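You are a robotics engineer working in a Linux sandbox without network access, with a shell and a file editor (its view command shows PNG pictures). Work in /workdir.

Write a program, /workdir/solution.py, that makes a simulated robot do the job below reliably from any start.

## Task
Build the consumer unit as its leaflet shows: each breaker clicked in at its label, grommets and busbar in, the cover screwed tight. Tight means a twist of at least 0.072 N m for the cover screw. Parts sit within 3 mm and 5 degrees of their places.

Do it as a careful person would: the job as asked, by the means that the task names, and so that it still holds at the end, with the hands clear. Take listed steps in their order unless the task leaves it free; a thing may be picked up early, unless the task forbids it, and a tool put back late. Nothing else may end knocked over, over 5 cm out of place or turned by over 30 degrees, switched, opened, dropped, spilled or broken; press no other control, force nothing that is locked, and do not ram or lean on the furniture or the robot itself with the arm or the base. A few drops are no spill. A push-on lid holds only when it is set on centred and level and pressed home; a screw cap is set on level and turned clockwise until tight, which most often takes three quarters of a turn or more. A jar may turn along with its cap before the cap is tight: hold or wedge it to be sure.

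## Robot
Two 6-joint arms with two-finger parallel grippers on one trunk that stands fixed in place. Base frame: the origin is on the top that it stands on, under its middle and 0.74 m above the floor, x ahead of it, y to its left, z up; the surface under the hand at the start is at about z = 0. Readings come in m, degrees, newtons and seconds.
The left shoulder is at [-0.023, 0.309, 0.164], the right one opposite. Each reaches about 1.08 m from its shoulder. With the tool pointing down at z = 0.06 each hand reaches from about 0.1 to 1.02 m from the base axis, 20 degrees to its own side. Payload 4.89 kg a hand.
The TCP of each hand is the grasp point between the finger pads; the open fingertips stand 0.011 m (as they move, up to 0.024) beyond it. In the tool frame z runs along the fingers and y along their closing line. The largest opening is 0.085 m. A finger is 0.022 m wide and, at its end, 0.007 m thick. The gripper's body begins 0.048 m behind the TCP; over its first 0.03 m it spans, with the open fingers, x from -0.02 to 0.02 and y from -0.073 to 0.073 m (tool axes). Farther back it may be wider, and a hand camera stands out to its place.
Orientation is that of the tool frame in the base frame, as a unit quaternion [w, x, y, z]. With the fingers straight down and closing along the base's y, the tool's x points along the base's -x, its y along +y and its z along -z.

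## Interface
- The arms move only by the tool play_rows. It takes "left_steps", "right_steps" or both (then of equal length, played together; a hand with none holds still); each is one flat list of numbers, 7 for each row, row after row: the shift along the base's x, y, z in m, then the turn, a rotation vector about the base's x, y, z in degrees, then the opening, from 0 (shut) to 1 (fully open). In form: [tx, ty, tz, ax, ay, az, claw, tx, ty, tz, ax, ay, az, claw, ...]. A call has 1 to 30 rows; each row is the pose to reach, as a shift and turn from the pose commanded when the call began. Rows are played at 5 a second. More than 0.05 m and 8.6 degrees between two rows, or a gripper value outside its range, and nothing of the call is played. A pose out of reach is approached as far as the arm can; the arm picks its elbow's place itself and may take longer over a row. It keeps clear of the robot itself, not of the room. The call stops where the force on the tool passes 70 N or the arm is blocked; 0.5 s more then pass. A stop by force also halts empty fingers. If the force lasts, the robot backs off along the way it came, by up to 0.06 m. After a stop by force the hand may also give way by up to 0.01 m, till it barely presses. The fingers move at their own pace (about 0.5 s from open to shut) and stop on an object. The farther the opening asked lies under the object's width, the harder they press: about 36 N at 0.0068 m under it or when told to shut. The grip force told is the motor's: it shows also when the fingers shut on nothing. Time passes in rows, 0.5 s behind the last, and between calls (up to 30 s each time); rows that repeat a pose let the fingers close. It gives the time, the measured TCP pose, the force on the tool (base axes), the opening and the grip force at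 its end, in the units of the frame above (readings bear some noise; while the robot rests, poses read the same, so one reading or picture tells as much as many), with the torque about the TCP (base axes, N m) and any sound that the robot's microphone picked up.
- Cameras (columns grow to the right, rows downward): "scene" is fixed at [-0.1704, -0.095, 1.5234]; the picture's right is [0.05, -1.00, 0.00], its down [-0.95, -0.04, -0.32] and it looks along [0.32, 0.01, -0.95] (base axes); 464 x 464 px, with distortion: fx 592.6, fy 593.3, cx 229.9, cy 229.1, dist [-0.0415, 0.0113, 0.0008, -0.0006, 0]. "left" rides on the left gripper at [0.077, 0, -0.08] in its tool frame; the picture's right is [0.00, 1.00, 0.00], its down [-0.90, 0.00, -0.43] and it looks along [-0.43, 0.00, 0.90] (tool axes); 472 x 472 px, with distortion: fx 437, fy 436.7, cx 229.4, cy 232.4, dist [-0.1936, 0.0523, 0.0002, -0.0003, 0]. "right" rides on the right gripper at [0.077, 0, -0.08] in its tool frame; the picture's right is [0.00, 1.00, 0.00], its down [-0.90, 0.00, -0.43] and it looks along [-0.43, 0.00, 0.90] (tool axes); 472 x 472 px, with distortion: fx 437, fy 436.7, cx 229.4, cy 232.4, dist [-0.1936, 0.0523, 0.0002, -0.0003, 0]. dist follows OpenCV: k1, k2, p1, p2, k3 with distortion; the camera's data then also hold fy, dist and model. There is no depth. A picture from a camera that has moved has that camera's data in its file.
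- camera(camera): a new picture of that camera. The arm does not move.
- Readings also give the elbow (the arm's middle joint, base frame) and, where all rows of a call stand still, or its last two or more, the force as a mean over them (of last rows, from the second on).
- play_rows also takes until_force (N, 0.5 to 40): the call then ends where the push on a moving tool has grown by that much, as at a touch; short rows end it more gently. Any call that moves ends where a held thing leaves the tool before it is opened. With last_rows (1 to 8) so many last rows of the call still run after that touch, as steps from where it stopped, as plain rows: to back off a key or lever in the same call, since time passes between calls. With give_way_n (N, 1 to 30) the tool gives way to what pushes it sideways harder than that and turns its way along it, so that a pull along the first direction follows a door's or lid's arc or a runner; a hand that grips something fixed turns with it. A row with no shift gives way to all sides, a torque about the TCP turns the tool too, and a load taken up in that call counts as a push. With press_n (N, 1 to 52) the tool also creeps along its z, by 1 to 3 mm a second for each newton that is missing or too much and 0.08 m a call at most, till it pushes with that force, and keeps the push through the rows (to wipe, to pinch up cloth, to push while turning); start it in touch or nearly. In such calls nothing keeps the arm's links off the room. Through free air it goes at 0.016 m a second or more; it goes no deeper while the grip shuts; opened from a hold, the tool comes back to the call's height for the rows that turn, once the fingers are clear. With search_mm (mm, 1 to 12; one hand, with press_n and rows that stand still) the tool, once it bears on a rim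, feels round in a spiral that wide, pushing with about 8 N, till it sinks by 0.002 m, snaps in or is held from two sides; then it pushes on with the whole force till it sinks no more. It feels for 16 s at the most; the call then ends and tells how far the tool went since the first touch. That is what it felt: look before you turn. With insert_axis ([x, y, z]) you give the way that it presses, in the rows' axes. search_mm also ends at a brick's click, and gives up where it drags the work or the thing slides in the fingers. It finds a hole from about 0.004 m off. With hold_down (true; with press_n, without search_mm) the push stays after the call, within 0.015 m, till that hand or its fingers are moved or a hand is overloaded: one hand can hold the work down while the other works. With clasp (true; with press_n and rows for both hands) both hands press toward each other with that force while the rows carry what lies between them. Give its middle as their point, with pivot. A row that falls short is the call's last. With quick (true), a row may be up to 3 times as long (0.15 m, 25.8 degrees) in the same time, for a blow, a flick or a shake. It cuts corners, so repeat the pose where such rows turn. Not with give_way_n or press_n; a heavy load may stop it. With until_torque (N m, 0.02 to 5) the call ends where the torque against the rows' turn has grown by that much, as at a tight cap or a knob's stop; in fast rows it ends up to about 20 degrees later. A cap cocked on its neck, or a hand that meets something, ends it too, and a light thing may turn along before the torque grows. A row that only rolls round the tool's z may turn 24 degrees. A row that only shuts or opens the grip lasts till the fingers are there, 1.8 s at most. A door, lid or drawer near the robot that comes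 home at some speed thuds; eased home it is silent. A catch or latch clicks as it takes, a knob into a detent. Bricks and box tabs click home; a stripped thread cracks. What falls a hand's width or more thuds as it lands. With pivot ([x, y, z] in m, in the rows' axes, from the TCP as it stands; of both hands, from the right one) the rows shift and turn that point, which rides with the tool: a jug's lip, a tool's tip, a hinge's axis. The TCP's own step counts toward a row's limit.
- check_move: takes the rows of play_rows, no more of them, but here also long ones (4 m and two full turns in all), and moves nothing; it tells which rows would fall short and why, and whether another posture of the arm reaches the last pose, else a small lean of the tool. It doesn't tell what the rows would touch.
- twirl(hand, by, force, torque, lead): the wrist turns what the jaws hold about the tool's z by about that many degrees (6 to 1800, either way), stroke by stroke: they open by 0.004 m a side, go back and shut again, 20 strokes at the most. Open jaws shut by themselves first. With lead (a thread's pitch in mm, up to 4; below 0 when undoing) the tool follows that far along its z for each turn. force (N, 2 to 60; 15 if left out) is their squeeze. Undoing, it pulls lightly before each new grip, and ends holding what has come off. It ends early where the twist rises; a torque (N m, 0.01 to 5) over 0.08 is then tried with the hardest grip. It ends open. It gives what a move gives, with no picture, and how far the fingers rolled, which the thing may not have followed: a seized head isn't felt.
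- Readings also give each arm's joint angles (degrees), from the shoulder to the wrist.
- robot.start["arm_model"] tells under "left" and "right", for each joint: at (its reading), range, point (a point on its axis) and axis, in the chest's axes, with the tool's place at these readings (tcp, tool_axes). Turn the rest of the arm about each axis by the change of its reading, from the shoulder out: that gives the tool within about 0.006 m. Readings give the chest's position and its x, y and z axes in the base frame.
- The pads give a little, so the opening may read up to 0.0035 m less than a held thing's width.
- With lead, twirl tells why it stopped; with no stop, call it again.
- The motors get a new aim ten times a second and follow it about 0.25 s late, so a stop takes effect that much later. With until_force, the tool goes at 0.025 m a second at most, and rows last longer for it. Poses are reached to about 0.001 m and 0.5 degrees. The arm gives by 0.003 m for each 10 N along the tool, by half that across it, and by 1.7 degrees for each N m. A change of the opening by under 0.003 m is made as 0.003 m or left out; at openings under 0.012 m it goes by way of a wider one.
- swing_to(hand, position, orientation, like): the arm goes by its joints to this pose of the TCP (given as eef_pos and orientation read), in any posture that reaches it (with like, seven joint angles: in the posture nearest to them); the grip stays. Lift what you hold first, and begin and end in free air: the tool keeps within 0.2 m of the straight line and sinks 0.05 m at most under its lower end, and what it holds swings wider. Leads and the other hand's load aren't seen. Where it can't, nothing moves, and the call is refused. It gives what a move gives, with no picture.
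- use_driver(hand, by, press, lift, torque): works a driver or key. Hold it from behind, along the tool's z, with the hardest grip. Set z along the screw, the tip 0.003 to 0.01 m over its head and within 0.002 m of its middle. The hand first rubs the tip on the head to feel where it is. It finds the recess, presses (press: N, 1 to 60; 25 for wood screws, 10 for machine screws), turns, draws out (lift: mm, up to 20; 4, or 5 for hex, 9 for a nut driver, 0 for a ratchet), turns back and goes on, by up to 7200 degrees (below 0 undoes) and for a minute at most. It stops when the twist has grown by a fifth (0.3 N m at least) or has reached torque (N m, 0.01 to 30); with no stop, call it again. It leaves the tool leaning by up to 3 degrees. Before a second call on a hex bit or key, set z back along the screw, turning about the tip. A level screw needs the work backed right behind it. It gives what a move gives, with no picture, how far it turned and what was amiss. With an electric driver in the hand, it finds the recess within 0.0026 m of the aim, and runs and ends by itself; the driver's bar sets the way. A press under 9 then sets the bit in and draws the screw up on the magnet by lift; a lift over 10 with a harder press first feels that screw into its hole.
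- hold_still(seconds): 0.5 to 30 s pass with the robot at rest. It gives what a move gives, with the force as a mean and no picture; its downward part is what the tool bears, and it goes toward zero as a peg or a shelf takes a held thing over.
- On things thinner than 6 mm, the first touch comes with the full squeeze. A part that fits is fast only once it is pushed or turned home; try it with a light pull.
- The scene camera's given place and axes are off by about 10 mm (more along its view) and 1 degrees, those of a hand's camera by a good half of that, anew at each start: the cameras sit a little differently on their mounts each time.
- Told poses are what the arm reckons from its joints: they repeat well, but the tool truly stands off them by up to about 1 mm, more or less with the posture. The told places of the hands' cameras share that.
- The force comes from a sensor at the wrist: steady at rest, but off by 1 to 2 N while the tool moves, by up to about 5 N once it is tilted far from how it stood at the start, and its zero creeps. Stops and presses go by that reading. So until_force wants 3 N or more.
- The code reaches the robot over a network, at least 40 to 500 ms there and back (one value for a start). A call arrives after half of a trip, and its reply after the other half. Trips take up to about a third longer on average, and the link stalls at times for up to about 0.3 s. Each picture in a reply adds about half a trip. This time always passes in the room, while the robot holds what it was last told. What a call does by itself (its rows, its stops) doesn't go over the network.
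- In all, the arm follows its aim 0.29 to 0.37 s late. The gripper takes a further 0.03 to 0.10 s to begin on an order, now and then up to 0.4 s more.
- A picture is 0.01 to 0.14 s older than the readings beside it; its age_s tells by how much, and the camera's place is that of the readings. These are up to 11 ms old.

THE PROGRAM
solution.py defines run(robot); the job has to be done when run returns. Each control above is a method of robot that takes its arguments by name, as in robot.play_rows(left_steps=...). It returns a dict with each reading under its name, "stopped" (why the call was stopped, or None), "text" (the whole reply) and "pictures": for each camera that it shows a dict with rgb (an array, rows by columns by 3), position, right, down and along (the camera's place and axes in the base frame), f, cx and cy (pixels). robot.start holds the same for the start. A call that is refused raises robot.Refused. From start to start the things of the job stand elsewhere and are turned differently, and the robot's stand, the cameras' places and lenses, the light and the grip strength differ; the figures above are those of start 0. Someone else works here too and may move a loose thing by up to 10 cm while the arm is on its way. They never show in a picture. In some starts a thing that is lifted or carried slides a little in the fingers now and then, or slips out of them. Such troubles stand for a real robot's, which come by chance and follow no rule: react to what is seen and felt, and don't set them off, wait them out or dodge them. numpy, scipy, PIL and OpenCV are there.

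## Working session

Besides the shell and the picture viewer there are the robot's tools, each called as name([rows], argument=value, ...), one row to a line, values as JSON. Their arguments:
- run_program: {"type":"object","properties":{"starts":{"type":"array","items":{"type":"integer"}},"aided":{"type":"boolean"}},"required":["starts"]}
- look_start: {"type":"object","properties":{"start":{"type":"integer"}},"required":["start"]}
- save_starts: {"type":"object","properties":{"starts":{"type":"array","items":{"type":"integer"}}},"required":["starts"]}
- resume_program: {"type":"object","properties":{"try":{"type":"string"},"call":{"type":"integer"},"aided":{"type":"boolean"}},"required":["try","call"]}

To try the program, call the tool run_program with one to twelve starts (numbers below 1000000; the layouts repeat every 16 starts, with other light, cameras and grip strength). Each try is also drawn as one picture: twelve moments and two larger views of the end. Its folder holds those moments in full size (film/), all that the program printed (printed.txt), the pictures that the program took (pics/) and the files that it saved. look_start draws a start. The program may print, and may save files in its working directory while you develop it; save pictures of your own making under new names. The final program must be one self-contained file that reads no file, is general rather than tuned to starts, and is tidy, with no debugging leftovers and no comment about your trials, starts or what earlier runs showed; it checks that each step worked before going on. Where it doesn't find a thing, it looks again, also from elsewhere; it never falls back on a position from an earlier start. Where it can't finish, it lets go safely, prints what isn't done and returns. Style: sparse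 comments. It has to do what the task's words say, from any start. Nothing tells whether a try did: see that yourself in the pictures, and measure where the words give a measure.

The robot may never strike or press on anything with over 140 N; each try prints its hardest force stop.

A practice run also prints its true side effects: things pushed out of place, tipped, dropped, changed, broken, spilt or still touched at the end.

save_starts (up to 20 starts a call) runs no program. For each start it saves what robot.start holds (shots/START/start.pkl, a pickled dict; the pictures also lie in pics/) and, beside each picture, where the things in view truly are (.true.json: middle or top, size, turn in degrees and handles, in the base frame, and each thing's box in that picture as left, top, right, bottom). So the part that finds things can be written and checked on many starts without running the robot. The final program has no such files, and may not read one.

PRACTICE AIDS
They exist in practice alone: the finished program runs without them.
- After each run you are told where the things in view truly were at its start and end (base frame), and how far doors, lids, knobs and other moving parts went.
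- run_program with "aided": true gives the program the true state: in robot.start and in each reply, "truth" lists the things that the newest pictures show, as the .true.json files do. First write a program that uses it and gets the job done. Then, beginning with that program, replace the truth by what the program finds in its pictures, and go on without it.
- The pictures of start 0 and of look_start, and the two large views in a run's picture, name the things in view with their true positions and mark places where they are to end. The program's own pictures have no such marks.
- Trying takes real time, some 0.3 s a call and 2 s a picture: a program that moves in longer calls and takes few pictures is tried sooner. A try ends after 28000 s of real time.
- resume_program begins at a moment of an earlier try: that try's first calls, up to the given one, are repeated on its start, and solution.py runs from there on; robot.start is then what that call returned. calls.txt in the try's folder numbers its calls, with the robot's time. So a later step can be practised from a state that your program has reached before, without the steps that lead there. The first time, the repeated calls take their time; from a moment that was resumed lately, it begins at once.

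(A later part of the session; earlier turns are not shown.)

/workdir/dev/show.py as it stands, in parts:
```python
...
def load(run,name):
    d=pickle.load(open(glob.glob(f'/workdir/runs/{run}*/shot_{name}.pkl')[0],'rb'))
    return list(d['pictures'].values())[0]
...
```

View /workdir/v/a.png

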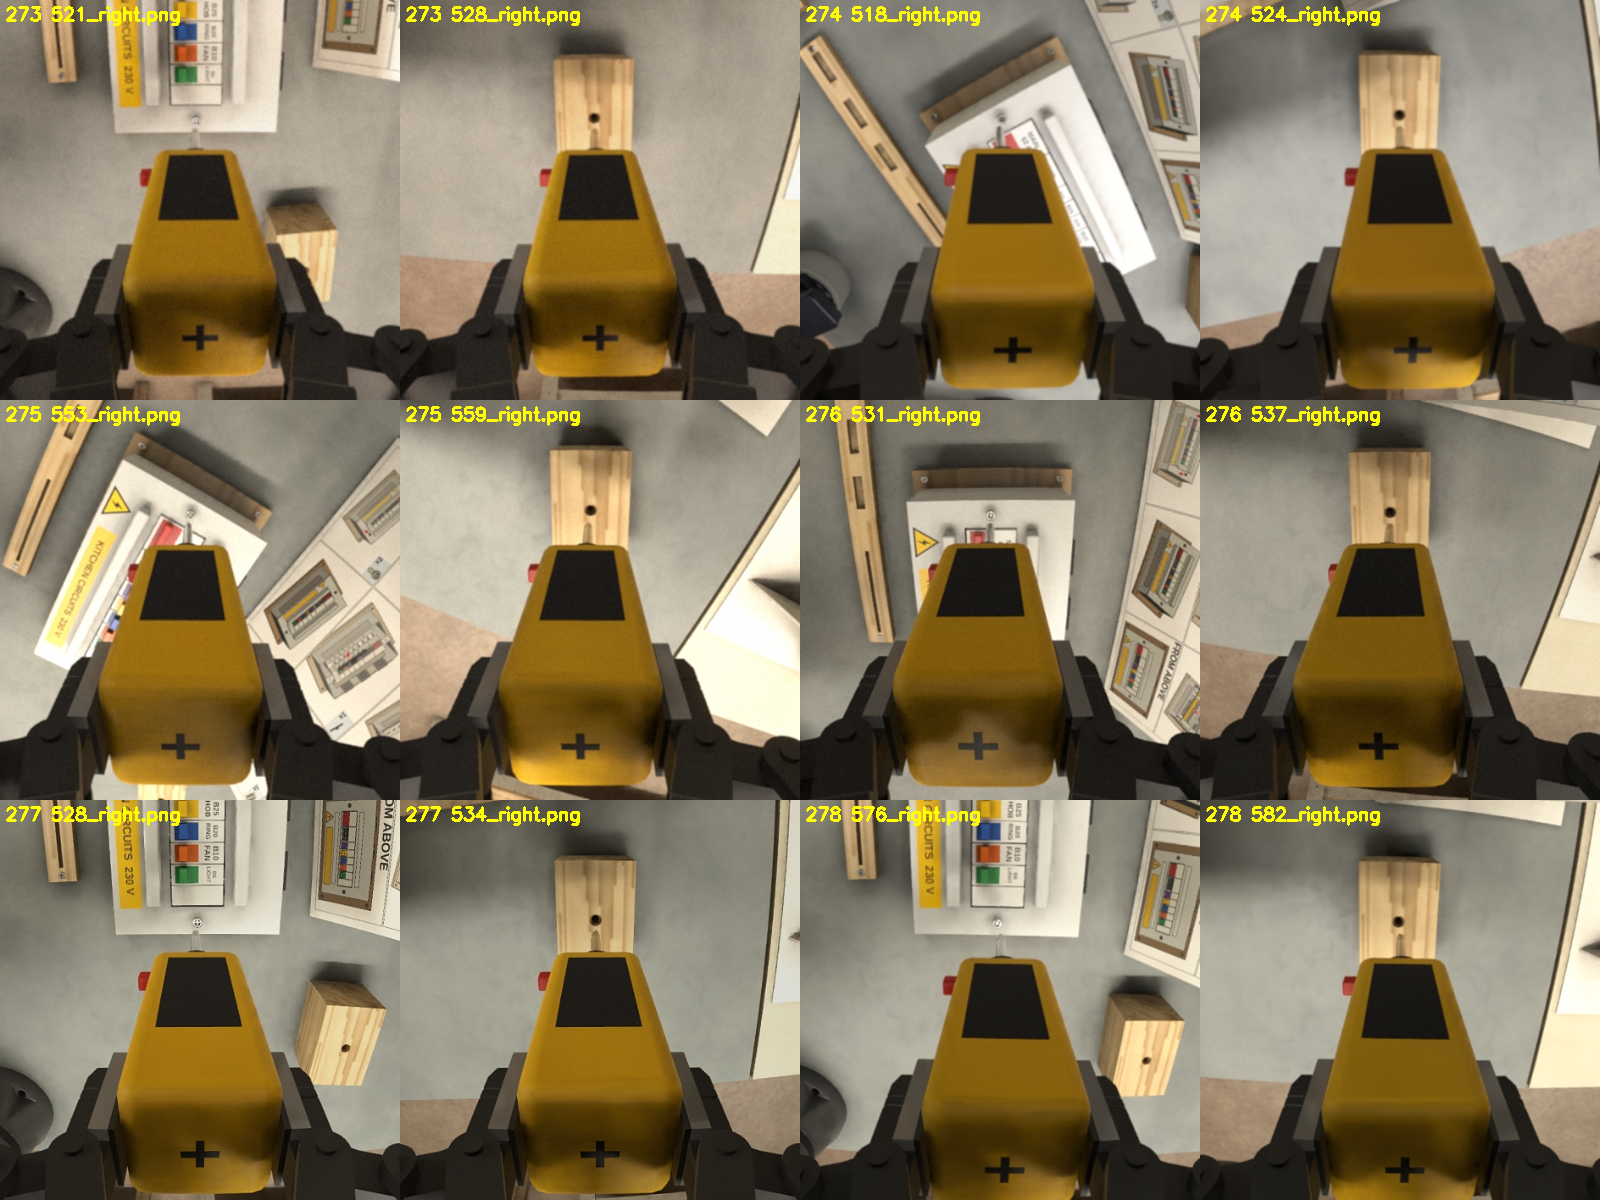

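```bash
cd /workdir; sed -n 2380,2482p solution.py; grep -n "TIGHT_NM" solution.py
```

```text
        self.persist(part, free, functools.partial(self.seat, fitting=fitting) if fitting else self.stand_in_hole)

    def gauge(self, driver, move):
        """Finds how far the bit stands out of the hand by setting it on the cover, beside the screw."""
        arm = move.arm
        on_lid = self.aim(driver, move) @ shift(0, 0.015, LID_Z - move.target[2, 3]) @ move.target @ inv(arm.load.T)
        if not (arm.touch(shift(z=0.01) @ on_lid) or arm.touch(shift(z=-0.01) @ on_lid, 3, 0.001)):
            raise Trouble("the driver's bit doesn't meet the cover")
        arm.load.T = shift(z=(arm.T - on_lid)[2, 3] + PAD_GIVE) @ arm.load.T
        arm.straight(arm.way_out)

    def drive(self, driver, move, screw):
        arm, head = move.arm, inv(self.bench.box.T) @ screw.T
        place = pose(head[:3, 3] + 0.01 * Z)
        ends = Planner(self.bench, driver).endings([place], [(arm, move.grip)])
        if not ends:
            raise Trouble("the driver can't be brought to the screw")
        end = min(ends, key=lambda m: m.cost + apart(arm.held, arm.box @ m.target)[1] / 200)
        self.carry_to(driver, end, arm.box @ end.target)
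        self.gauge(driver, end)
        for dx, dy in ((0, 0), (0, 0), (2, 0), (-2, 0), (0, 2), (0, -2)):
            tool = shift(dx * MM, dy * MM) @ self.aim(driver, end) @ end.target @ inv(arm.load.T)
            arm.touch(tool)
            arm.heard = ""
            reply = arm.call("use_driver", hand=arm.name, by=5400, press=10, lift=4, torque=TIGHT_NM)
            sunk = (tool - arm.T)[2, 3]
            arm.straight(shift(z=0.012) @ arm.T, 0.005)
            arm.straight(arm.way_out)
            if "twist" in str(reply["stopped"]) and sunk > 0.0133:
                return
        raise Trouble("a screw won't go tight")

    def return_driver(self, driver, move):
        arm = move.arm
        self.carry_to(driver, move, driver.T)
        for attempt in range(3):
            self.check_hold(arm, arm.look())
            tool = driver.T @ inv(arm.load.T)
            arm.touch(shift(z=-0.004) @ tool)
            if (arm.T - tool)[2, 3] > 0.05:
                arm.press(6, search_mm=3 + attempt)
                arm.touch(shift(z=(tool - arm.T)[2, 3] - 0.004) @ arm.T)
            if (arm.T - tool)[2, 3] < 0.006:
                return self.let_go(driver, move)
            arm.straight(arm.way_out)
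        raise Trouble("the driver won't go into its block")

    def tighten(self):
        loose = self.bench.named("screw")

        def finish(driver, move):
            while loose:
                self.drive(driver, move, loose[0])
                loose.pop(0)
            self.return_driver(driver, move)

        self.persist(self.bench.named("driver")[0], [shift(z=LID_Z + 0.015)], finish)

    def clear_hands(self):
        for arm in self.bench.arms:
            with contextlib.suppress(Trouble):
                if arm.load:
                    arm.touch(shift(z=-arm.held[2, 3] - 0.005) @ arm.T)
                    arm.load = None
                    arm.grip(min(arm.gap + 0.016, FULL_GAP))
                    arm.way_out = approach(arm.T)
                if not arm.parked:
                    arm.travel(PARKED)


# ---------------------------------------------------------------- the job

def steps(bench):
    """The leaflet's steps in their order, as (what is to be done, how)."""
    work = Work(bench)

    def grommet():
        part = next(t for t in bench.named("grommet") if not t.done)
        work.install(part, [shift(x, NOTCH_Y, NOTCH_Z) for x in NOTCHES], Fitting([(0, 0, 35)], 26, 24))

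    def breaker(name):
        x = bench.labels[name]
        over = 69 if x > 0.07 else 11
        work.install(bench.named(name)[0], [shift(x, 0, RAIL_Z)], Fitting([(2, 0, over), (0, 0, over - 1)], 3.3, 22, True))

    def busbar():
        ways = [bench.labels[name] for paint, (name, width) in BREAKERS.items() if width == 1 and paint != "white"]
        x = np.mean(ways) + np.sign(bench.labels[BREAKERS["black"][0]] - np.mean(ways)) * 0.009
        work.install(bench.named("busbar")[0], [shift(x, SLOT_Y, SLOT_Z)], Fitting([(0, 0, 13)], 6, 24))

    def cover():
        work.install(bench.named("cover")[0], [shift(z=RIM_Z)], Fitting([(0, 0, 18)], 3, 8))

    def screw():
        part = Part("screw", 72)
        bench.search(part)
        work.install(part, [shift(x, 0, LID_Z + STANDING) for x in HOLES])

    return ([("finding the parts", bench.survey)] + [(f"grommet {k + 1}", grommet) for k in range(3)]
            + [(name, functools.partial(breaker, name)) for name, _ in BREAKERS.values()]
            + [("busbar", busbar), ("cover", cover), ("screw 1", screw), ("screw 2", screw), ("tightening", work.tighten)])


2036:SCREW_LENGTH, STANDING, PAD_GIVE, TIGHT_NM = 0.014, 0.005, 0.0014, 0.1
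2404:            reply = arm.call("use_driver", hand=arm.name, by=5400, press=10, lift=4, torque=TIGHT_NM)
```

```bash
cd /workdir; cat runs/080_start273/pics/521_right.json | head -c 900; echo; python3 - <<'E'
import glob,json,numpy as np,os
for p in sorted(glob.glob('/workdir/runs/080_start273/pics/*.json'))[-42:]:
    j=json.load(open(p)); pos=np.array(j['position']); a=np.array(j['along'])
    hit=pos+a*(0.05-pos[2])/a[2]
    print(os.path.basename(p),pos.round(3),hit.round(3))
E
python3 -c "
import cv2;print(cv2.imread('/workdir/runs/080_start273/film/11_1350s.png').shape)"
```

```text
{"position": [0.3531, -0.0415, 0.4123], "right": [1.0, -0.0028, 0.0005], "down": [-0.0028, -0.9018, 0.4321], "along": [-0.0008, -0.4321, -0.9018], "f": 437.0, "cx": 229.4, "cy": 232.4, "fy": 436.7, "dist": [-0.1936, 0.0523, 0.0002, -0.0003, 0], "model": "radial", "age_s": 0.113}
322_right.json [ 0.254 -0.164  0.15 ] [ 0.252 -0.211  0.05 ]
326_right.json [0.355 0.011 0.263] [ 0.355 -0.089  0.05 ]
335_right.json [0.355 0.01  0.251] [ 0.354 -0.082  0.05 ]
337_right.json [ 0.347 -0.229  0.23 ] [ 0.386 -0.306  0.05 ]
340_right.json [ 0.347 -0.229  0.151] [ 0.368 -0.272  0.05 ]
344_right.json [ 0.354 -0.007  0.264] [ 0.354 -0.107  0.05 ]
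353_right.json [ 0.355 -0.004  0.246] [ 0.354 -0.098  0.05 ]
356_right.json [ 0.288 -0.456  0.23 ] [ 0.254 -0.377  0.05 ]
359_right.json [ 0.289 -0.456  0.15 ] [ 0.27  -0.411  0.05 ]
364_right.json [ 0.354 -0.026  0.264] [ 0.354 -0.126  0.05 ]
374_right.json [ 0.356 -0.023  0.247] [ 0.355 -0.117  0.05 ]
377_right.json [ 0.121 -0.23   0.21 ] [ 0.121 -0.154  0.05 ]
380_right.json [ 0.12 -0.23  0.12] [ 0.12  -0.197  0.05 ]
384_right.json [ 0.24  -0.033  0.232] [ 0.327 -0.032  0.05 ]
392_right.json [ 0.245 -0.033  0.254] [ 0.335 -0.033  0.05 ]
395_left.json [0.4   0.385 0.21 ] [0.412 0.31  0.05 ]
398_left.json [0.4   0.385 0.117] [0.406 0.354 0.05 ]
402_left.json [0.394 0.06  0.224] [ 0.393 -0.022  0.05 ]
409_left.json [0.39  0.06  0.274] [ 0.391 -0.045  0.05 ]
411_left.json [0.216 0.33  0.212] [0.245 0.277 0.05 ]
413_left.json [0.177 0.264 0.213] [0.236 0.264 0.05 ]
418_right.json [0.276 0.275 0.226] [0.244 0.266 0.05 ]
421_right.json [0.299 0.28  0.138] [0.283 0.275 0.05 ]
436_right.json [0.32  0.286 0.212] [0.32  0.228 0.05 ]
438_right.json [0.256 0.248 0.212] [0.307 0.219 0.05 ]
442_left.json [0.323 0.127 0.21 ] [0.319 0.204 0.05 ]
445_left.json [0.324 0.128 0.121] [0.322 0.162 0.05 ]
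456_left.json [0.355 0.171 0.228] [ 0.355 -0.074  0.05 ]
458_left.json [0.35  0.169 0.211] [ 0.35  -0.053  0.05 ]
469_left.json [0.079 0.291 0.212] [0.11 0.24 0.05]
471_left.json [0.189 0.244 0.213] [0.133 0.229 0.05 ]
474_right.json [0.141 0.141 0.209] [0.119 0.214 0.05 ]
478_right.json [0.14  0.143 0.12 ] [0.131 0.175 0.05 ]
486_right.json [ 0.34  -0.201  0.228] [0.383 0.039 0.05 ]
488_right.json [ 0.345 -0.202  0.209] [0.385 0.022 0.05 ]
499_right.json [ 0.475 -0.226  0.372] [ 0.487 -0.377  0.05 ]
502_right.json [ 0.475 -0.223  0.29 ] [ 0.486 -0.341  0.05 ]
507_right.json [0.355 0.166 0.414] [ 0.356 -0.007  0.05 ]
511_right.json [0.355 0.166 0.413] [ 0.355 -0.007  0.05 ]
517_right.json [ 0.352 -0.043  0.413] [ 0.354 -0.214  0.05 ]
521_right.json [ 0.353 -0.042  0.412] [ 0.353 -0.215  0.05 ]
528_right.json [ 0.474 -0.225  0.399] [ 0.49  -0.392  0.05 ]
(400, 640, 3)
```

```bash
cd /workdir; cat > /tmp/bus.py <<'E'
import glob,json,numpy as np,os,cv2
runs=sorted(glob.glob('/workdir/runs/079_start*')+glob.glob('/workdir/runs/080_start*'))[-10:]
ims=[]
for d in runs:
    best=None
    for p in sorted(glob.glob(d+'/pics/*.json')):
        j=json.load(open(p)); pos=np.array(j['position']); a=np.array(j['along'])
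        hit=pos+a*(0.05-pos[2])/a[2]
        if a[0]>0.3 and abs(a[1])<0.08 and 0.245<pos[2]<0.265 and 0.30<hit[0]<0.37 and abs(hit[1])<0.11: best=p
    if best is None: print(d,'none'); ims.append(np.zeros((472,472,3),np.uint8)); continue
    im=cv2.resize(cv2.imread(best[:-5]+'.png'),(472,472)); cv2.putText(im,d[-3:]+' '+os.path.basename(best),(5,20),0,0.6,(0,255,255),2); ims.append(im)
while len(ims)%4: ims.append(np.zeros((472,472,3),np.uint8))
cv2.imwrite('/workdir/v/a.png',np.vstack([np.hstack(ims[i:i+4]) for i in range(0,len(ims),4)]))
E
python3 /tmp/bus.py
```

```text
/workdir/runs/079_start269 none
/workdir/runs/079_start270 none
/workdir/runs/079_start272 none
/workdir/runs/080_start274 none
/workdir/runs/080_start275 none
/workdir/runs/080_start276 none
/workdir/runs/080_start277 none
/workdir/runs/080_start278 none
```

```bash
cd /workdir; cat > /tmp/bus.py <<'E'
import glob,json,numpy as np,os,cv2
runs=sorted(glob.glob('/workdir/runs/079_start*')+glob.glob('/workdir/runs/080_start*'))[-10:]
ims=[]
for d in runs:
    rows=[]
    for p in sorted(glob.glob(d+'/pics/*.json')):
        j=json.load(open(p)); pos=np.array(j['position']); a=np.array(j['along'])
        rows.append((p,pos,pos+a*(0.05-pos[2])/a[2]))
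    # the cover's close look is the first low picture over its starting place in the run's later half
    k=next(i for i,(p,pos,h) in enumerate(rows) if i>len(rows)*0.55 and pos[2]<0.13 and h[0]>0.27 and h[1]>0.19)
    best=next(p for p,pos,h in rows[:k][::-1] if 0.27<h[0]<0.42 and abs(h[1])<0.14)
    im=cv2.resize(cv2.imread(best[:-5]+'.png'),(472,472)); cv2.putText(im,d[-3:]+' '+os.path.basename(best),(5,20),0,0.6,(0,255,255),2); ims.append(im)
while len(ims)%4: ims.append(np.zeros((472,472,3),np.uint8))
cv2.imwrite('/workdir/v/a.png',np.vstack([np.hstack(ims[i:i+4]) for i in range(0,len(ims),4)]))
E
python3 /tmp/bus.py
```

```text
Traceback (most recent call last):
  File "/tmp/bus.py", line 10, in <module>
    k=next(i for i,(p,pos,h) in enumerate(rows) if i>len(rows)*0.55 and pos[2]<0.13 and h[0]>0.27 and h[1]>0.19)
StopIteration
```

```bash
cd /workdir; python3 - <<'E'
import glob,json,numpy as np,os
for d in ['079_start269','080_start277']:
  print(d)
  for p in sorted(glob.glob(f'/workdir/runs/{d}/pics/*.json'))[-32:-6]:
    j=json.load(open(p)); pos=np.array(j['position']); a=np.array(j['along'])
    hit=pos+a*(0.05-pos[2])/a[2]
    print(os.path.basename(p),pos.round(3),hit.round(3))
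E
```

```text
079_start269
340_left.json [ 0.354 -0.176  0.246] [ 0.356 -0.083  0.05 ]
345_right.json [ 0.285 -0.02   0.209] [ 0.209 -0.02   0.05 ]
348_right.json [ 0.284 -0.022  0.127] [ 0.247 -0.022  0.05 ]
352_right.json [ 0.394 -0.032  0.232] [ 0.307 -0.033  0.05 ]
359_right.json [ 0.394 -0.033  0.253] [ 0.297 -0.033  0.05 ]
362_left.json [0.336 0.387 0.209] [0.412 0.396 0.05 ]
366_left.json [0.336 0.387 0.118] [0.368 0.391 0.05 ]
370_left.json [0.394 0.064 0.223] [ 0.394 -0.02   0.05 ]
380_left.json [0.398 0.06  0.273] [ 0.393 -0.044  0.05 ]
383_left.json [0.098 0.117 0.192] [0.098 0.216 0.05 ]
385_left.json [0.008 0.155 0.193] [0.077 0.226 0.05 ]
388_right.json [0.176 0.278 0.21 ] [0.107 0.249 0.05 ]
391_right.json [0.176 0.278 0.121] [0.145 0.265 0.05 ]
403_right.json [ 0.339 -0.201  0.228] [0.383 0.04  0.05 ]
405_right.json [ 0.345 -0.201  0.211] [0.385 0.015 0.05 ]
418_left.json [0.32  0.337 0.192] [0.271 0.423 0.05 ]
420_left.json [0.381 0.413 0.192] [0.284 0.44  0.05 ]
423_left.json [0.36  0.333 0.24 ] [0.301 0.396 0.05 ]
426_left.json [0.284 0.416 0.145] [0.256 0.448 0.05 ]
441_left.json [0.244 0.224 0.213] [0.304 0.223 0.05 ]
443_left.json [0.281 0.288 0.213] [0.312 0.237 0.05 ]
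445_left.json [0.398 0.274 0.208] [0.332 0.234 0.05 ]
448_left.json [0.396 0.275 0.121] [0.367 0.257 0.05 ]
460_left.json [0.355 0.175 0.228] [ 0.357 -0.07   0.05 ]
462_left.json [0.353 0.172 0.212] [ 0.35  -0.053  0.05 ]
492_right.json [ 0.534 -0.211  0.372] [ 0.447 -0.341  0.05 ]
080_start277
367_left.json [ 0.357 -0.178  0.245] [ 0.355 -0.083  0.05 ]
371_right.json [ 0.059 -0.101  0.209] [ 0.13  -0.076  0.05 ]
374_right.json [ 0.059 -0.099  0.121] [ 0.09  -0.088  0.05 ]
379_right.json [ 0.394 -0.033  0.232] [ 0.307 -0.032  0.05 ]
386_right.json [ 0.393 -0.032  0.254] [ 0.297 -0.033  0.05 ]
390_left.json [0.33  0.217 0.209] [0.309 0.291 0.05 ]
393_left.json [0.33  0.217 0.117] [0.321 0.248 0.05 ]
399_left.json [0.39  0.062 0.223] [ 0.39  -0.022  0.05 ]
406_left.json [0.391 0.06  0.274] [ 0.391 -0.046  0.05 ]
411_left.json [0.142 0.33  0.227] [0.155 0.322 0.05 ]
414_left.json [0.302 0.236 0.166] [0.182 0.305 0.05 ]
419_right.json [0.189 0.321 0.237] [0.174 0.32  0.05 ]
422_right.json [0.138 0.317 0.148] [0.13  0.317 0.05 ]
435_right.json [0.283 0.16  0.212] [0.312 0.211 0.05 ]
437_right.json [0.357 0.159 0.212] [0.328 0.21  0.05 ]
441_left.json [0.285 0.142 0.209] [0.315 0.212 0.05 ]
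444_left.json [0.284 0.142 0.121] [0.298 0.173 0.05 ]
451_left.json [0.353 0.171 0.228] [ 0.353 -0.071  0.05 ]
453_left.json [0.349 0.17  0.212] [ 0.349 -0.054  0.05 ]
473_right.json [0.107 0.194 0.212] [0.122 0.252 0.05 ]
475_right.json [0.179 0.213 0.213] [0.137 0.256 0.05 ]
478_right.json [0.077 0.196 0.209] [0.12  0.258 0.05 ]
481_right.json [0.076 0.195 0.12 ] [0.096 0.223 0.05 ]
491_right.json [ 0.339 -0.2    0.227] [0.383 0.041 0.05 ]
493_right.json [ 0.346 -0.201  0.211] [0.386 0.018 0.05 ]
506_right.json [ 0.529 -0.189  0.372] [ 0.519 -0.342  0.05 ]
```

```bash
cd /workdir; cat > /tmp/bus.py <<'E'
import glob,json,numpy as np,os,cv2
runs=sorted(glob.glob('/workdir/runs/079_start*')+glob.glob('/workdir/runs/080_start*'))[-10:]
A,B=[],[]
def tile(d,p):
    im=cv2.resize(cv2.imread(p[:-5]+'.png'),(472,472)); cv2.putText(im,d[-3:]+' '+os.path.basename(p),(5,20),0,0.6,(0,255,255),2); return im
for d in runs:
    best=None; rows=[]
    for p in sorted(glob.glob(d+'/pics/*.json')):
        j=json.load(open(p)); pos=np.array(j['position']); a=np.array(j['along'])
        hit=pos+a*(0.05-pos[2])/a[2]
        if abs(a[0])>0.3 and abs(a[1])<0.08 and 0.245<pos[2]<0.265 and 0.28<hit[0]<0.35 and abs(hit[1])<0.11: best=p
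    A.append(tile(d,best) if best else np.zeros((472,472,3),np.uint8))
    B.append(cv2.imread(sorted(glob.glob(d+'/film/*.png'))[-1]))
while len(A)%4: A.append(np.zeros((472,472,3),np.uint8))
cv2.imwrite('/workdir/v/a.png',np.vstack([np.hstack(A[i:i+4]) for i in range(0,len(A),4)]))
while len(B)%3: B.append(np.zeros_like(B[0]))
cv2.imwrite('/workdir/v/b.png',np.vstack([np.hstack(B[i:i+3]) for i in range(0,len(B),3)]))
E
python3 /tmp/bus.py
```

```text
(no output)
```

View /workdir/v/a.png

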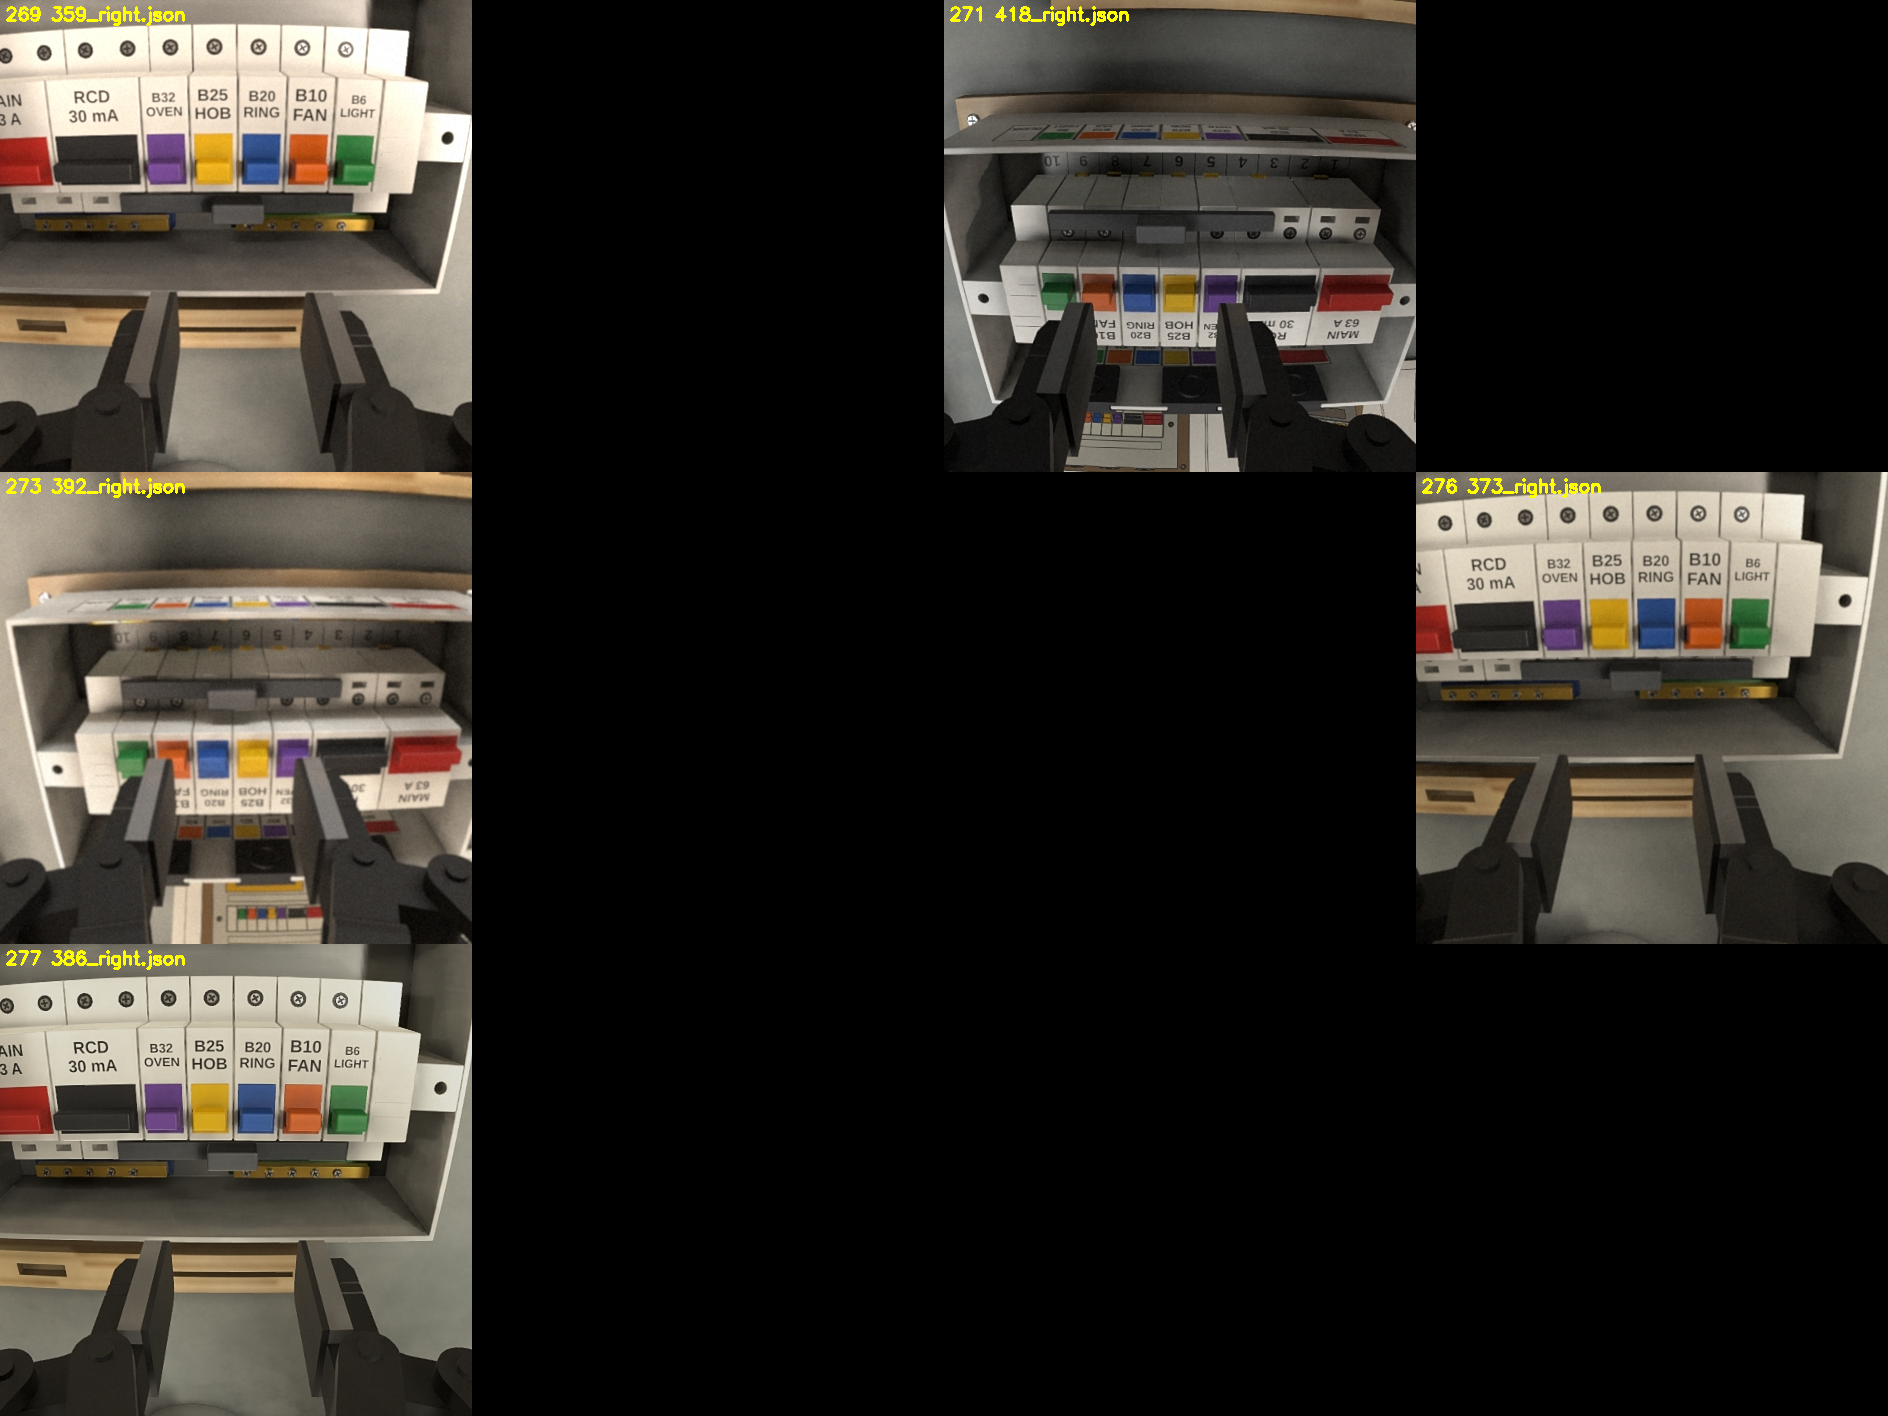

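View /workdir/v/b.png

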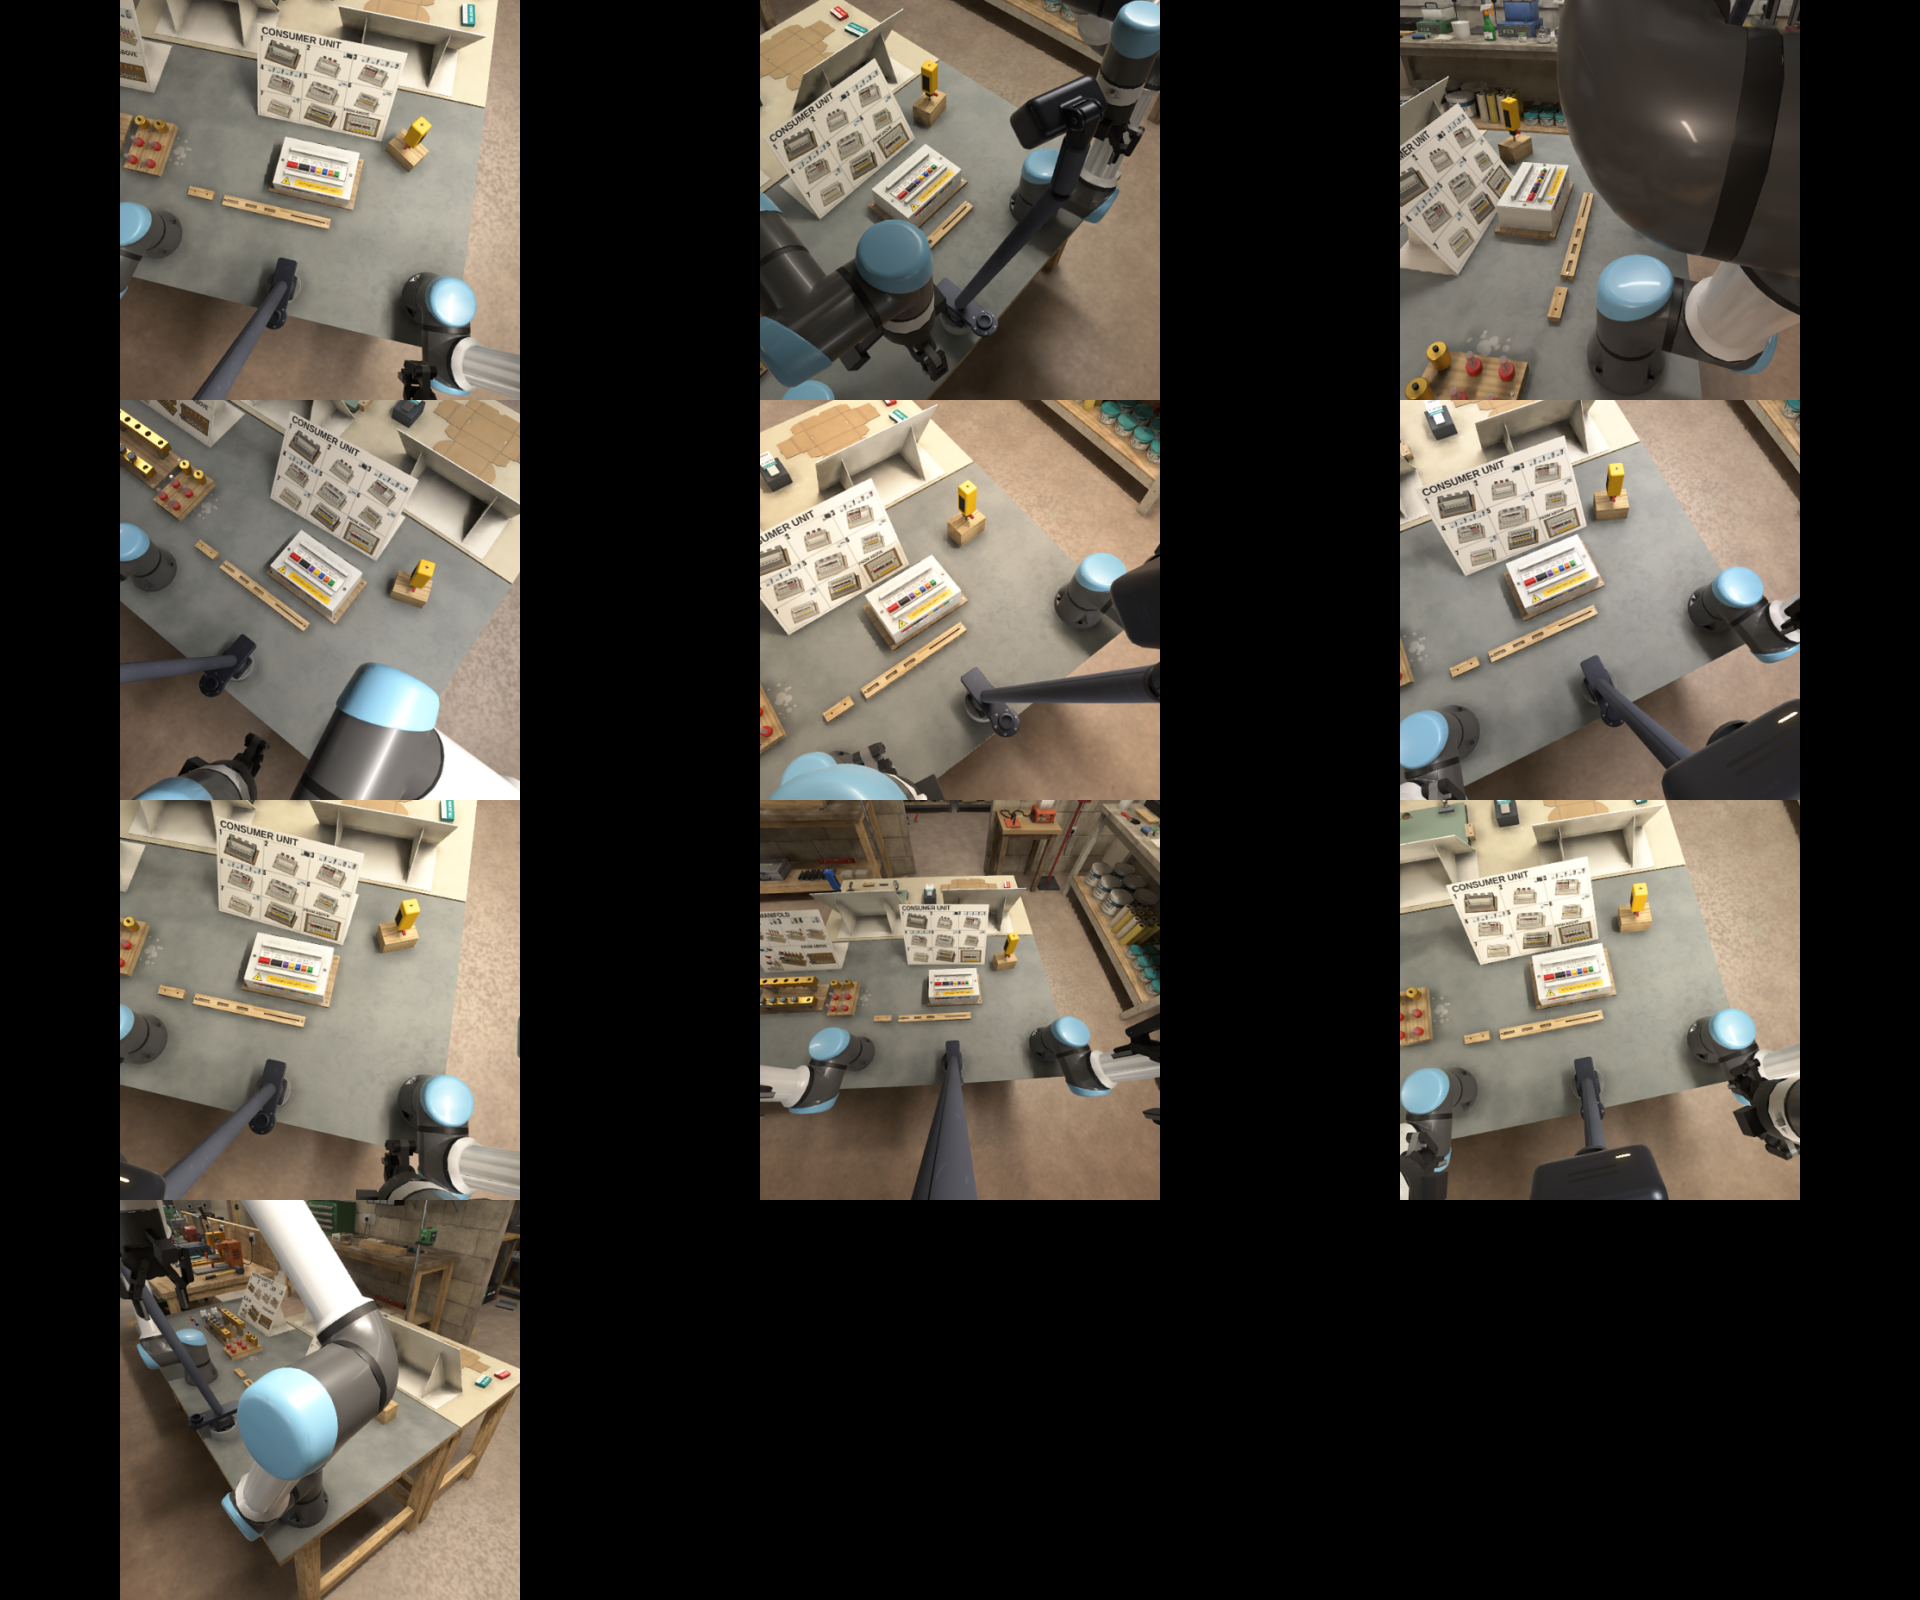

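```bash
cd /workdir; cat > /tmp/bus2.py <<'E'
import glob,json,numpy as np,os,cv2
A=[]
for n in ['079_start270','079_start272','080_start274','080_start275','080_start278']:
    d='/workdir/runs/'+n; rows=[]
    for p in sorted(glob.glob(d+'/pics/*.json')):
        j=json.load(open(p)); pos=np.array(j['position']); a=np.array(j['along'])
        rows.append((p,pos,pos+a*(0.05-pos[2])/a[2]))
    k=max(i for i,(p,pos,h) in enumerate(rows) if 0.268<pos[2]<0.279 and 0.3<h[0]<0.42 and abs(h[1])<0.14)
    best=[p for p,pos,h in rows[:k-1] if 0.25<h[0]<0.42 and abs(h[1])<0.14][-1]
    im=cv2.resize(cv2.imread(best[:-5]+'.png'),(472,472)); cv2.putText(im,n[-3:]+' '+os.path.basename(best),(5,20),0,0.6,(0,255,255),2); A.append(im)
im=cv2.imread(sorted(glob.glob('/workdir/runs/080_start278/pics/*.png'))[-4]); A.append(cv2.resize(im,(472,472)))
cv2.imwrite('/workdir/v/a.png',np.vstack([np.hstack(A[i:i+3]) for i in range(0,len(A),3)]))
E
python3 /tmp/bus2.py; cmp solution.py runs/080_start278/solution.py && cmp solution.py runs/079_start265/solution.py && echo unchanged
```

```text
unchanged
Traceback (most recent call last):
  File "/tmp/bus2.py", line 8, in <module>
    k=max(i for i,(p,pos,h) in enumerate(rows) if 0.268<pos[2]<0.279 and 0.3<h[0]<0.42 and abs(h[1])<0.14)
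ValueError: max() iterable argument is empty
```

View /workdir/v/a.png

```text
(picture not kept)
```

```bash
cd /workdir; python3 - <<'E'
import glob,json,numpy as np,os
for d in ['079_start270','079_start272','080_start274','080_start275','080_start278']:
  print(d)
  for p in sorted(glob.glob(f'/workdir/runs/{d}/pics/*.json'))[-38:-8]:
    j=json.load(open(p)); pos=np.array(j['position']); a=np.array(j['along'])
    hit=pos+a*(0.05-pos[2])/a[2]
    if 0.24<hit[0]<0.45 and abs(hit[1])<0.14: print('  ',os.path.basename(p),pos.round(3),hit[:2].round(3))
E
```

```text
079_start270
   418_right.json [ 0.374 -0.008  0.209] [0.344 0.062]
   421_right.json [ 0.376 -0.008  0.117] [0.363 0.022]
079_start272
   372_right.json [ 0.354 -0.007  0.263] [ 0.354 -0.107]
   380_right.json [ 0.355 -0.005  0.247] [ 0.355 -0.099]
   394_left.json [ 0.354 -0.18   0.263] [ 0.354 -0.08 ]
   403_left.json [ 0.354 -0.179  0.245] [ 0.354 -0.082]
   414_left.json [ 0.351 -0.035  0.254] [ 0.332 -0.035]
   421_left.json [ 0.324 -0.033  0.269] [ 0.304 -0.033]
   430_left.json [0.391 0.06  0.224] [ 0.391 -0.022]
   437_left.json [0.39  0.062 0.273] [ 0.391 -0.045]
   484_left.json [0.353 0.171 0.228] [ 0.353 -0.073]
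   486_left.json [0.349 0.17  0.211] [ 0.349 -0.051]
   515_right.json [ 0.34  -0.201  0.227] [0.383 0.041]
080_start274
   308_right.json [ 0.355 -0.008  0.263] [ 0.355 -0.11 ]
   317_right.json [ 0.356 -0.005  0.246] [ 0.355 -0.1  ]
   329_left.json [ 0.355 -0.182  0.262] [ 0.354 -0.079]
   342_left.json [ 0.358 -0.176  0.247] [ 0.355 -0.083]
   355_right.json [ 0.353 -0.033  0.254] [ 0.334 -0.035]
   362_right.json [ 0.343 -0.032  0.268] [ 0.3   -0.033]
   373_left.json [0.392 0.06  0.223] [ 0.391 -0.023]
   380_left.json [0.391 0.061 0.272] [ 0.392 -0.047]
   401_right.json [ 0.34  -0.202  0.228] [0.384 0.036]
   403_right.json [ 0.346 -0.202  0.21 ] [0.382 0.019]
   468_left.json [0.353 0.171 0.227] [ 0.354 -0.073]
080_start275
   347_right.json [0.355 0.044 0.263] [ 0.355 -0.057]
   355_right.json [0.356 0.045 0.246] [ 0.354 -0.049]
   367_right.json [0.355 0.025 0.263] [ 0.355 -0.076]
   376_right.json [0.356 0.027 0.247] [ 0.354 -0.066]
   389_left.json [0.352 0.017 0.254] [0.331 0.017]
   396_left.json [0.327 0.017 0.269] [0.305 0.017]
   406_left.json [0.39  0.112 0.223] [0.389 0.029]
   413_left.json [0.39  0.112 0.272] [0.391 0.006]
   435_right.json [ 0.362 -0.153  0.227] [0.342 0.093]
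   437_right.json [ 0.366 -0.15   0.212] [0.348 0.07 ]
   513_left.json [0.345 0.222 0.228] [ 0.367 -0.019]
080_start278
   413_right.json [ 0.209 -0.035  0.201] [ 0.364 -0.034]
   420_right.json [ 0.181 -0.034  0.217] [ 0.352 -0.033]
   433_left.json [0.39  0.066 0.224] [ 0.389 -0.017]
   440_left.json [0.393 0.063 0.272] [ 0.391 -0.043]
   486_left.json [0.35  0.176 0.228] [ 0.355 -0.07 ]
   488_left.json [0.353 0.173 0.212] [ 0.352 -0.051]
   542_right.json [ 0.342 -0.202  0.227] [0.381 0.039]
```

```bash
cd /workdir; python3 - <<'E'
import glob,json,numpy as np,os,cv2
for p in sorted(glob.glob('/workdir/runs/079_start270/pics/*.json'))[-50:]:
    j=json.load(open(p)); pos=np.array(j['position']); a=np.array(j['along'])
    print(os.path.basename(p),pos.round(3),(pos+a*(0.05-pos[2])/a[2])[:2].round(3))
A=[]
for d,n in [('079_start272','421_left'),('080_start274','362_right'),('080_start275','396_left'),('080_start278','420_right')]:
    im=cv2.resize(cv2.imread(f'/workdir/runs/{d}/pics/{n}.png'),(472,472)); cv2.putText(im,d[-3:]+' '+n,(5,20),0,0.6,(0,255,255),2); A.append(im)
cv2.imwrite('/workdir/v/a.png',np.hstack(A))
E
```

```text
307_right.json [ 0.415 -0.514  0.231] [ 0.383 -0.594]
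310_right.json [ 0.414 -0.513  0.151] [ 0.395 -0.558]
314_right.json [ 0.356 -0.172  0.263] [ 0.356 -0.273]
323_right.json [ 0.354 -0.168  0.247] [ 0.355 -0.263]
325_right.json [ 0.37  -0.471  0.181] [ 0.211 -0.466]
328_right.json [ 0.334 -0.469  0.107] [ 0.263 -0.467]
332_right.json [ 0.318 -0.393  0.22 ] [ 0.214 -0.57 ]
339_right.json [ 0.33  -0.531  0.231] [ 0.255 -0.488]
342_right.json [ 0.333 -0.532  0.15 ] [ 0.291 -0.508]
347_right.json [ 0.357 -0.344  0.262] [ 0.356 -0.241]
356_right.json [ 0.357 -0.34   0.247] [ 0.355 -0.247]
359_right.json [ 0.37  -0.387  0.231] [ 0.361 -0.474]
362_right.json [ 0.367 -0.388  0.151] [ 0.362 -0.436]
366_right.json [ 0.356 -0.207  0.263] [ 0.357 -0.31 ]
374_right.json [ 0.355 -0.206  0.247] [ 0.355 -0.299]
377_right.json [ 0.248 -0.501  0.231] [ 0.247 -0.588]
380_right.json [ 0.248 -0.501  0.151] [ 0.246 -0.549]
385_right.json [ 0.358 -0.379  0.263] [ 0.356 -0.278]
395_right.json [ 0.358 -0.375  0.249] [ 0.356 -0.282]
399_left.json [ 0.071 -0.252  0.21 ] [ 0.129 -0.202]
402_left.json [ 0.07  -0.252  0.12 ] [ 0.096 -0.23 ]
407_left.json [ 0.396 -0.232  0.232] [ 0.309 -0.231]
414_left.json [ 0.393 -0.234  0.252] [ 0.298 -0.232]
418_right.json [ 0.374 -0.008  0.209] [0.344 0.062]
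421_right.json [ 0.376 -0.008  0.117] [0.363 0.022]
426_right.json [ 0.392 -0.138  0.223] [ 0.392 -0.219]
435_right.json [ 0.391 -0.134  0.272] [ 0.391 -0.247]
438_right.json [0.027 0.154 0.212] [0.078 0.125]
440_right.json [0.093 0.193 0.212] [0.092 0.134]
442_right.json [0.007 0.09  0.209] [0.08  0.111]
445_right.json [0.007 0.091 0.121] [0.04 0.1 ]
453_right.json [ 0.351 -0.403  0.228] [ 0.368 -0.162]
455_right.json [ 0.351 -0.4    0.211] [ 0.373 -0.179]
466_right.json [-0.016  0.067  0.214] [0.04  0.082]
468_right.json [0.036 0.013 0.212] [0.052 0.071]
471_left.json [0.212 0.067 0.24 ] [0.125 0.077]
474_left.json [0.098 0.081 0.145] [0.055 0.085]
488_left.json [0.055 0.127 0.213] [0.106 0.097]
490_left.json [0.12  0.166 0.212] [0.121 0.107]
493_right.json [0.21  0.087 0.21 ] [0.135 0.089]
496_right.json [0.211 0.087 0.12 ] [0.177 0.088]
507_right.json [ 0.332 -0.031  0.227] [ 0.398 -0.263]
509_right.json [ 0.33  -0.031  0.21 ] [ 0.388 -0.246]
528_right.json [ 0.544 -0.412  0.374] [ 0.576 -0.562]
532_right.json [ 0.542 -0.414  0.294] [ 0.568 -0.529]
537_right.json [ 0.356 -0.242  0.413] [ 0.359 -0.415]
541_right.json [ 0.356 -0.242  0.413] [ 0.358 -0.414]
547_right.json [ 0.353 -0.035  0.414] [ 0.356 -0.207]
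552_right.json [ 0.354 -0.034  0.414] [ 0.356 -0.206]
558_right.json [ 0.543 -0.416  0.399] [ 0.578 -0.577]
```

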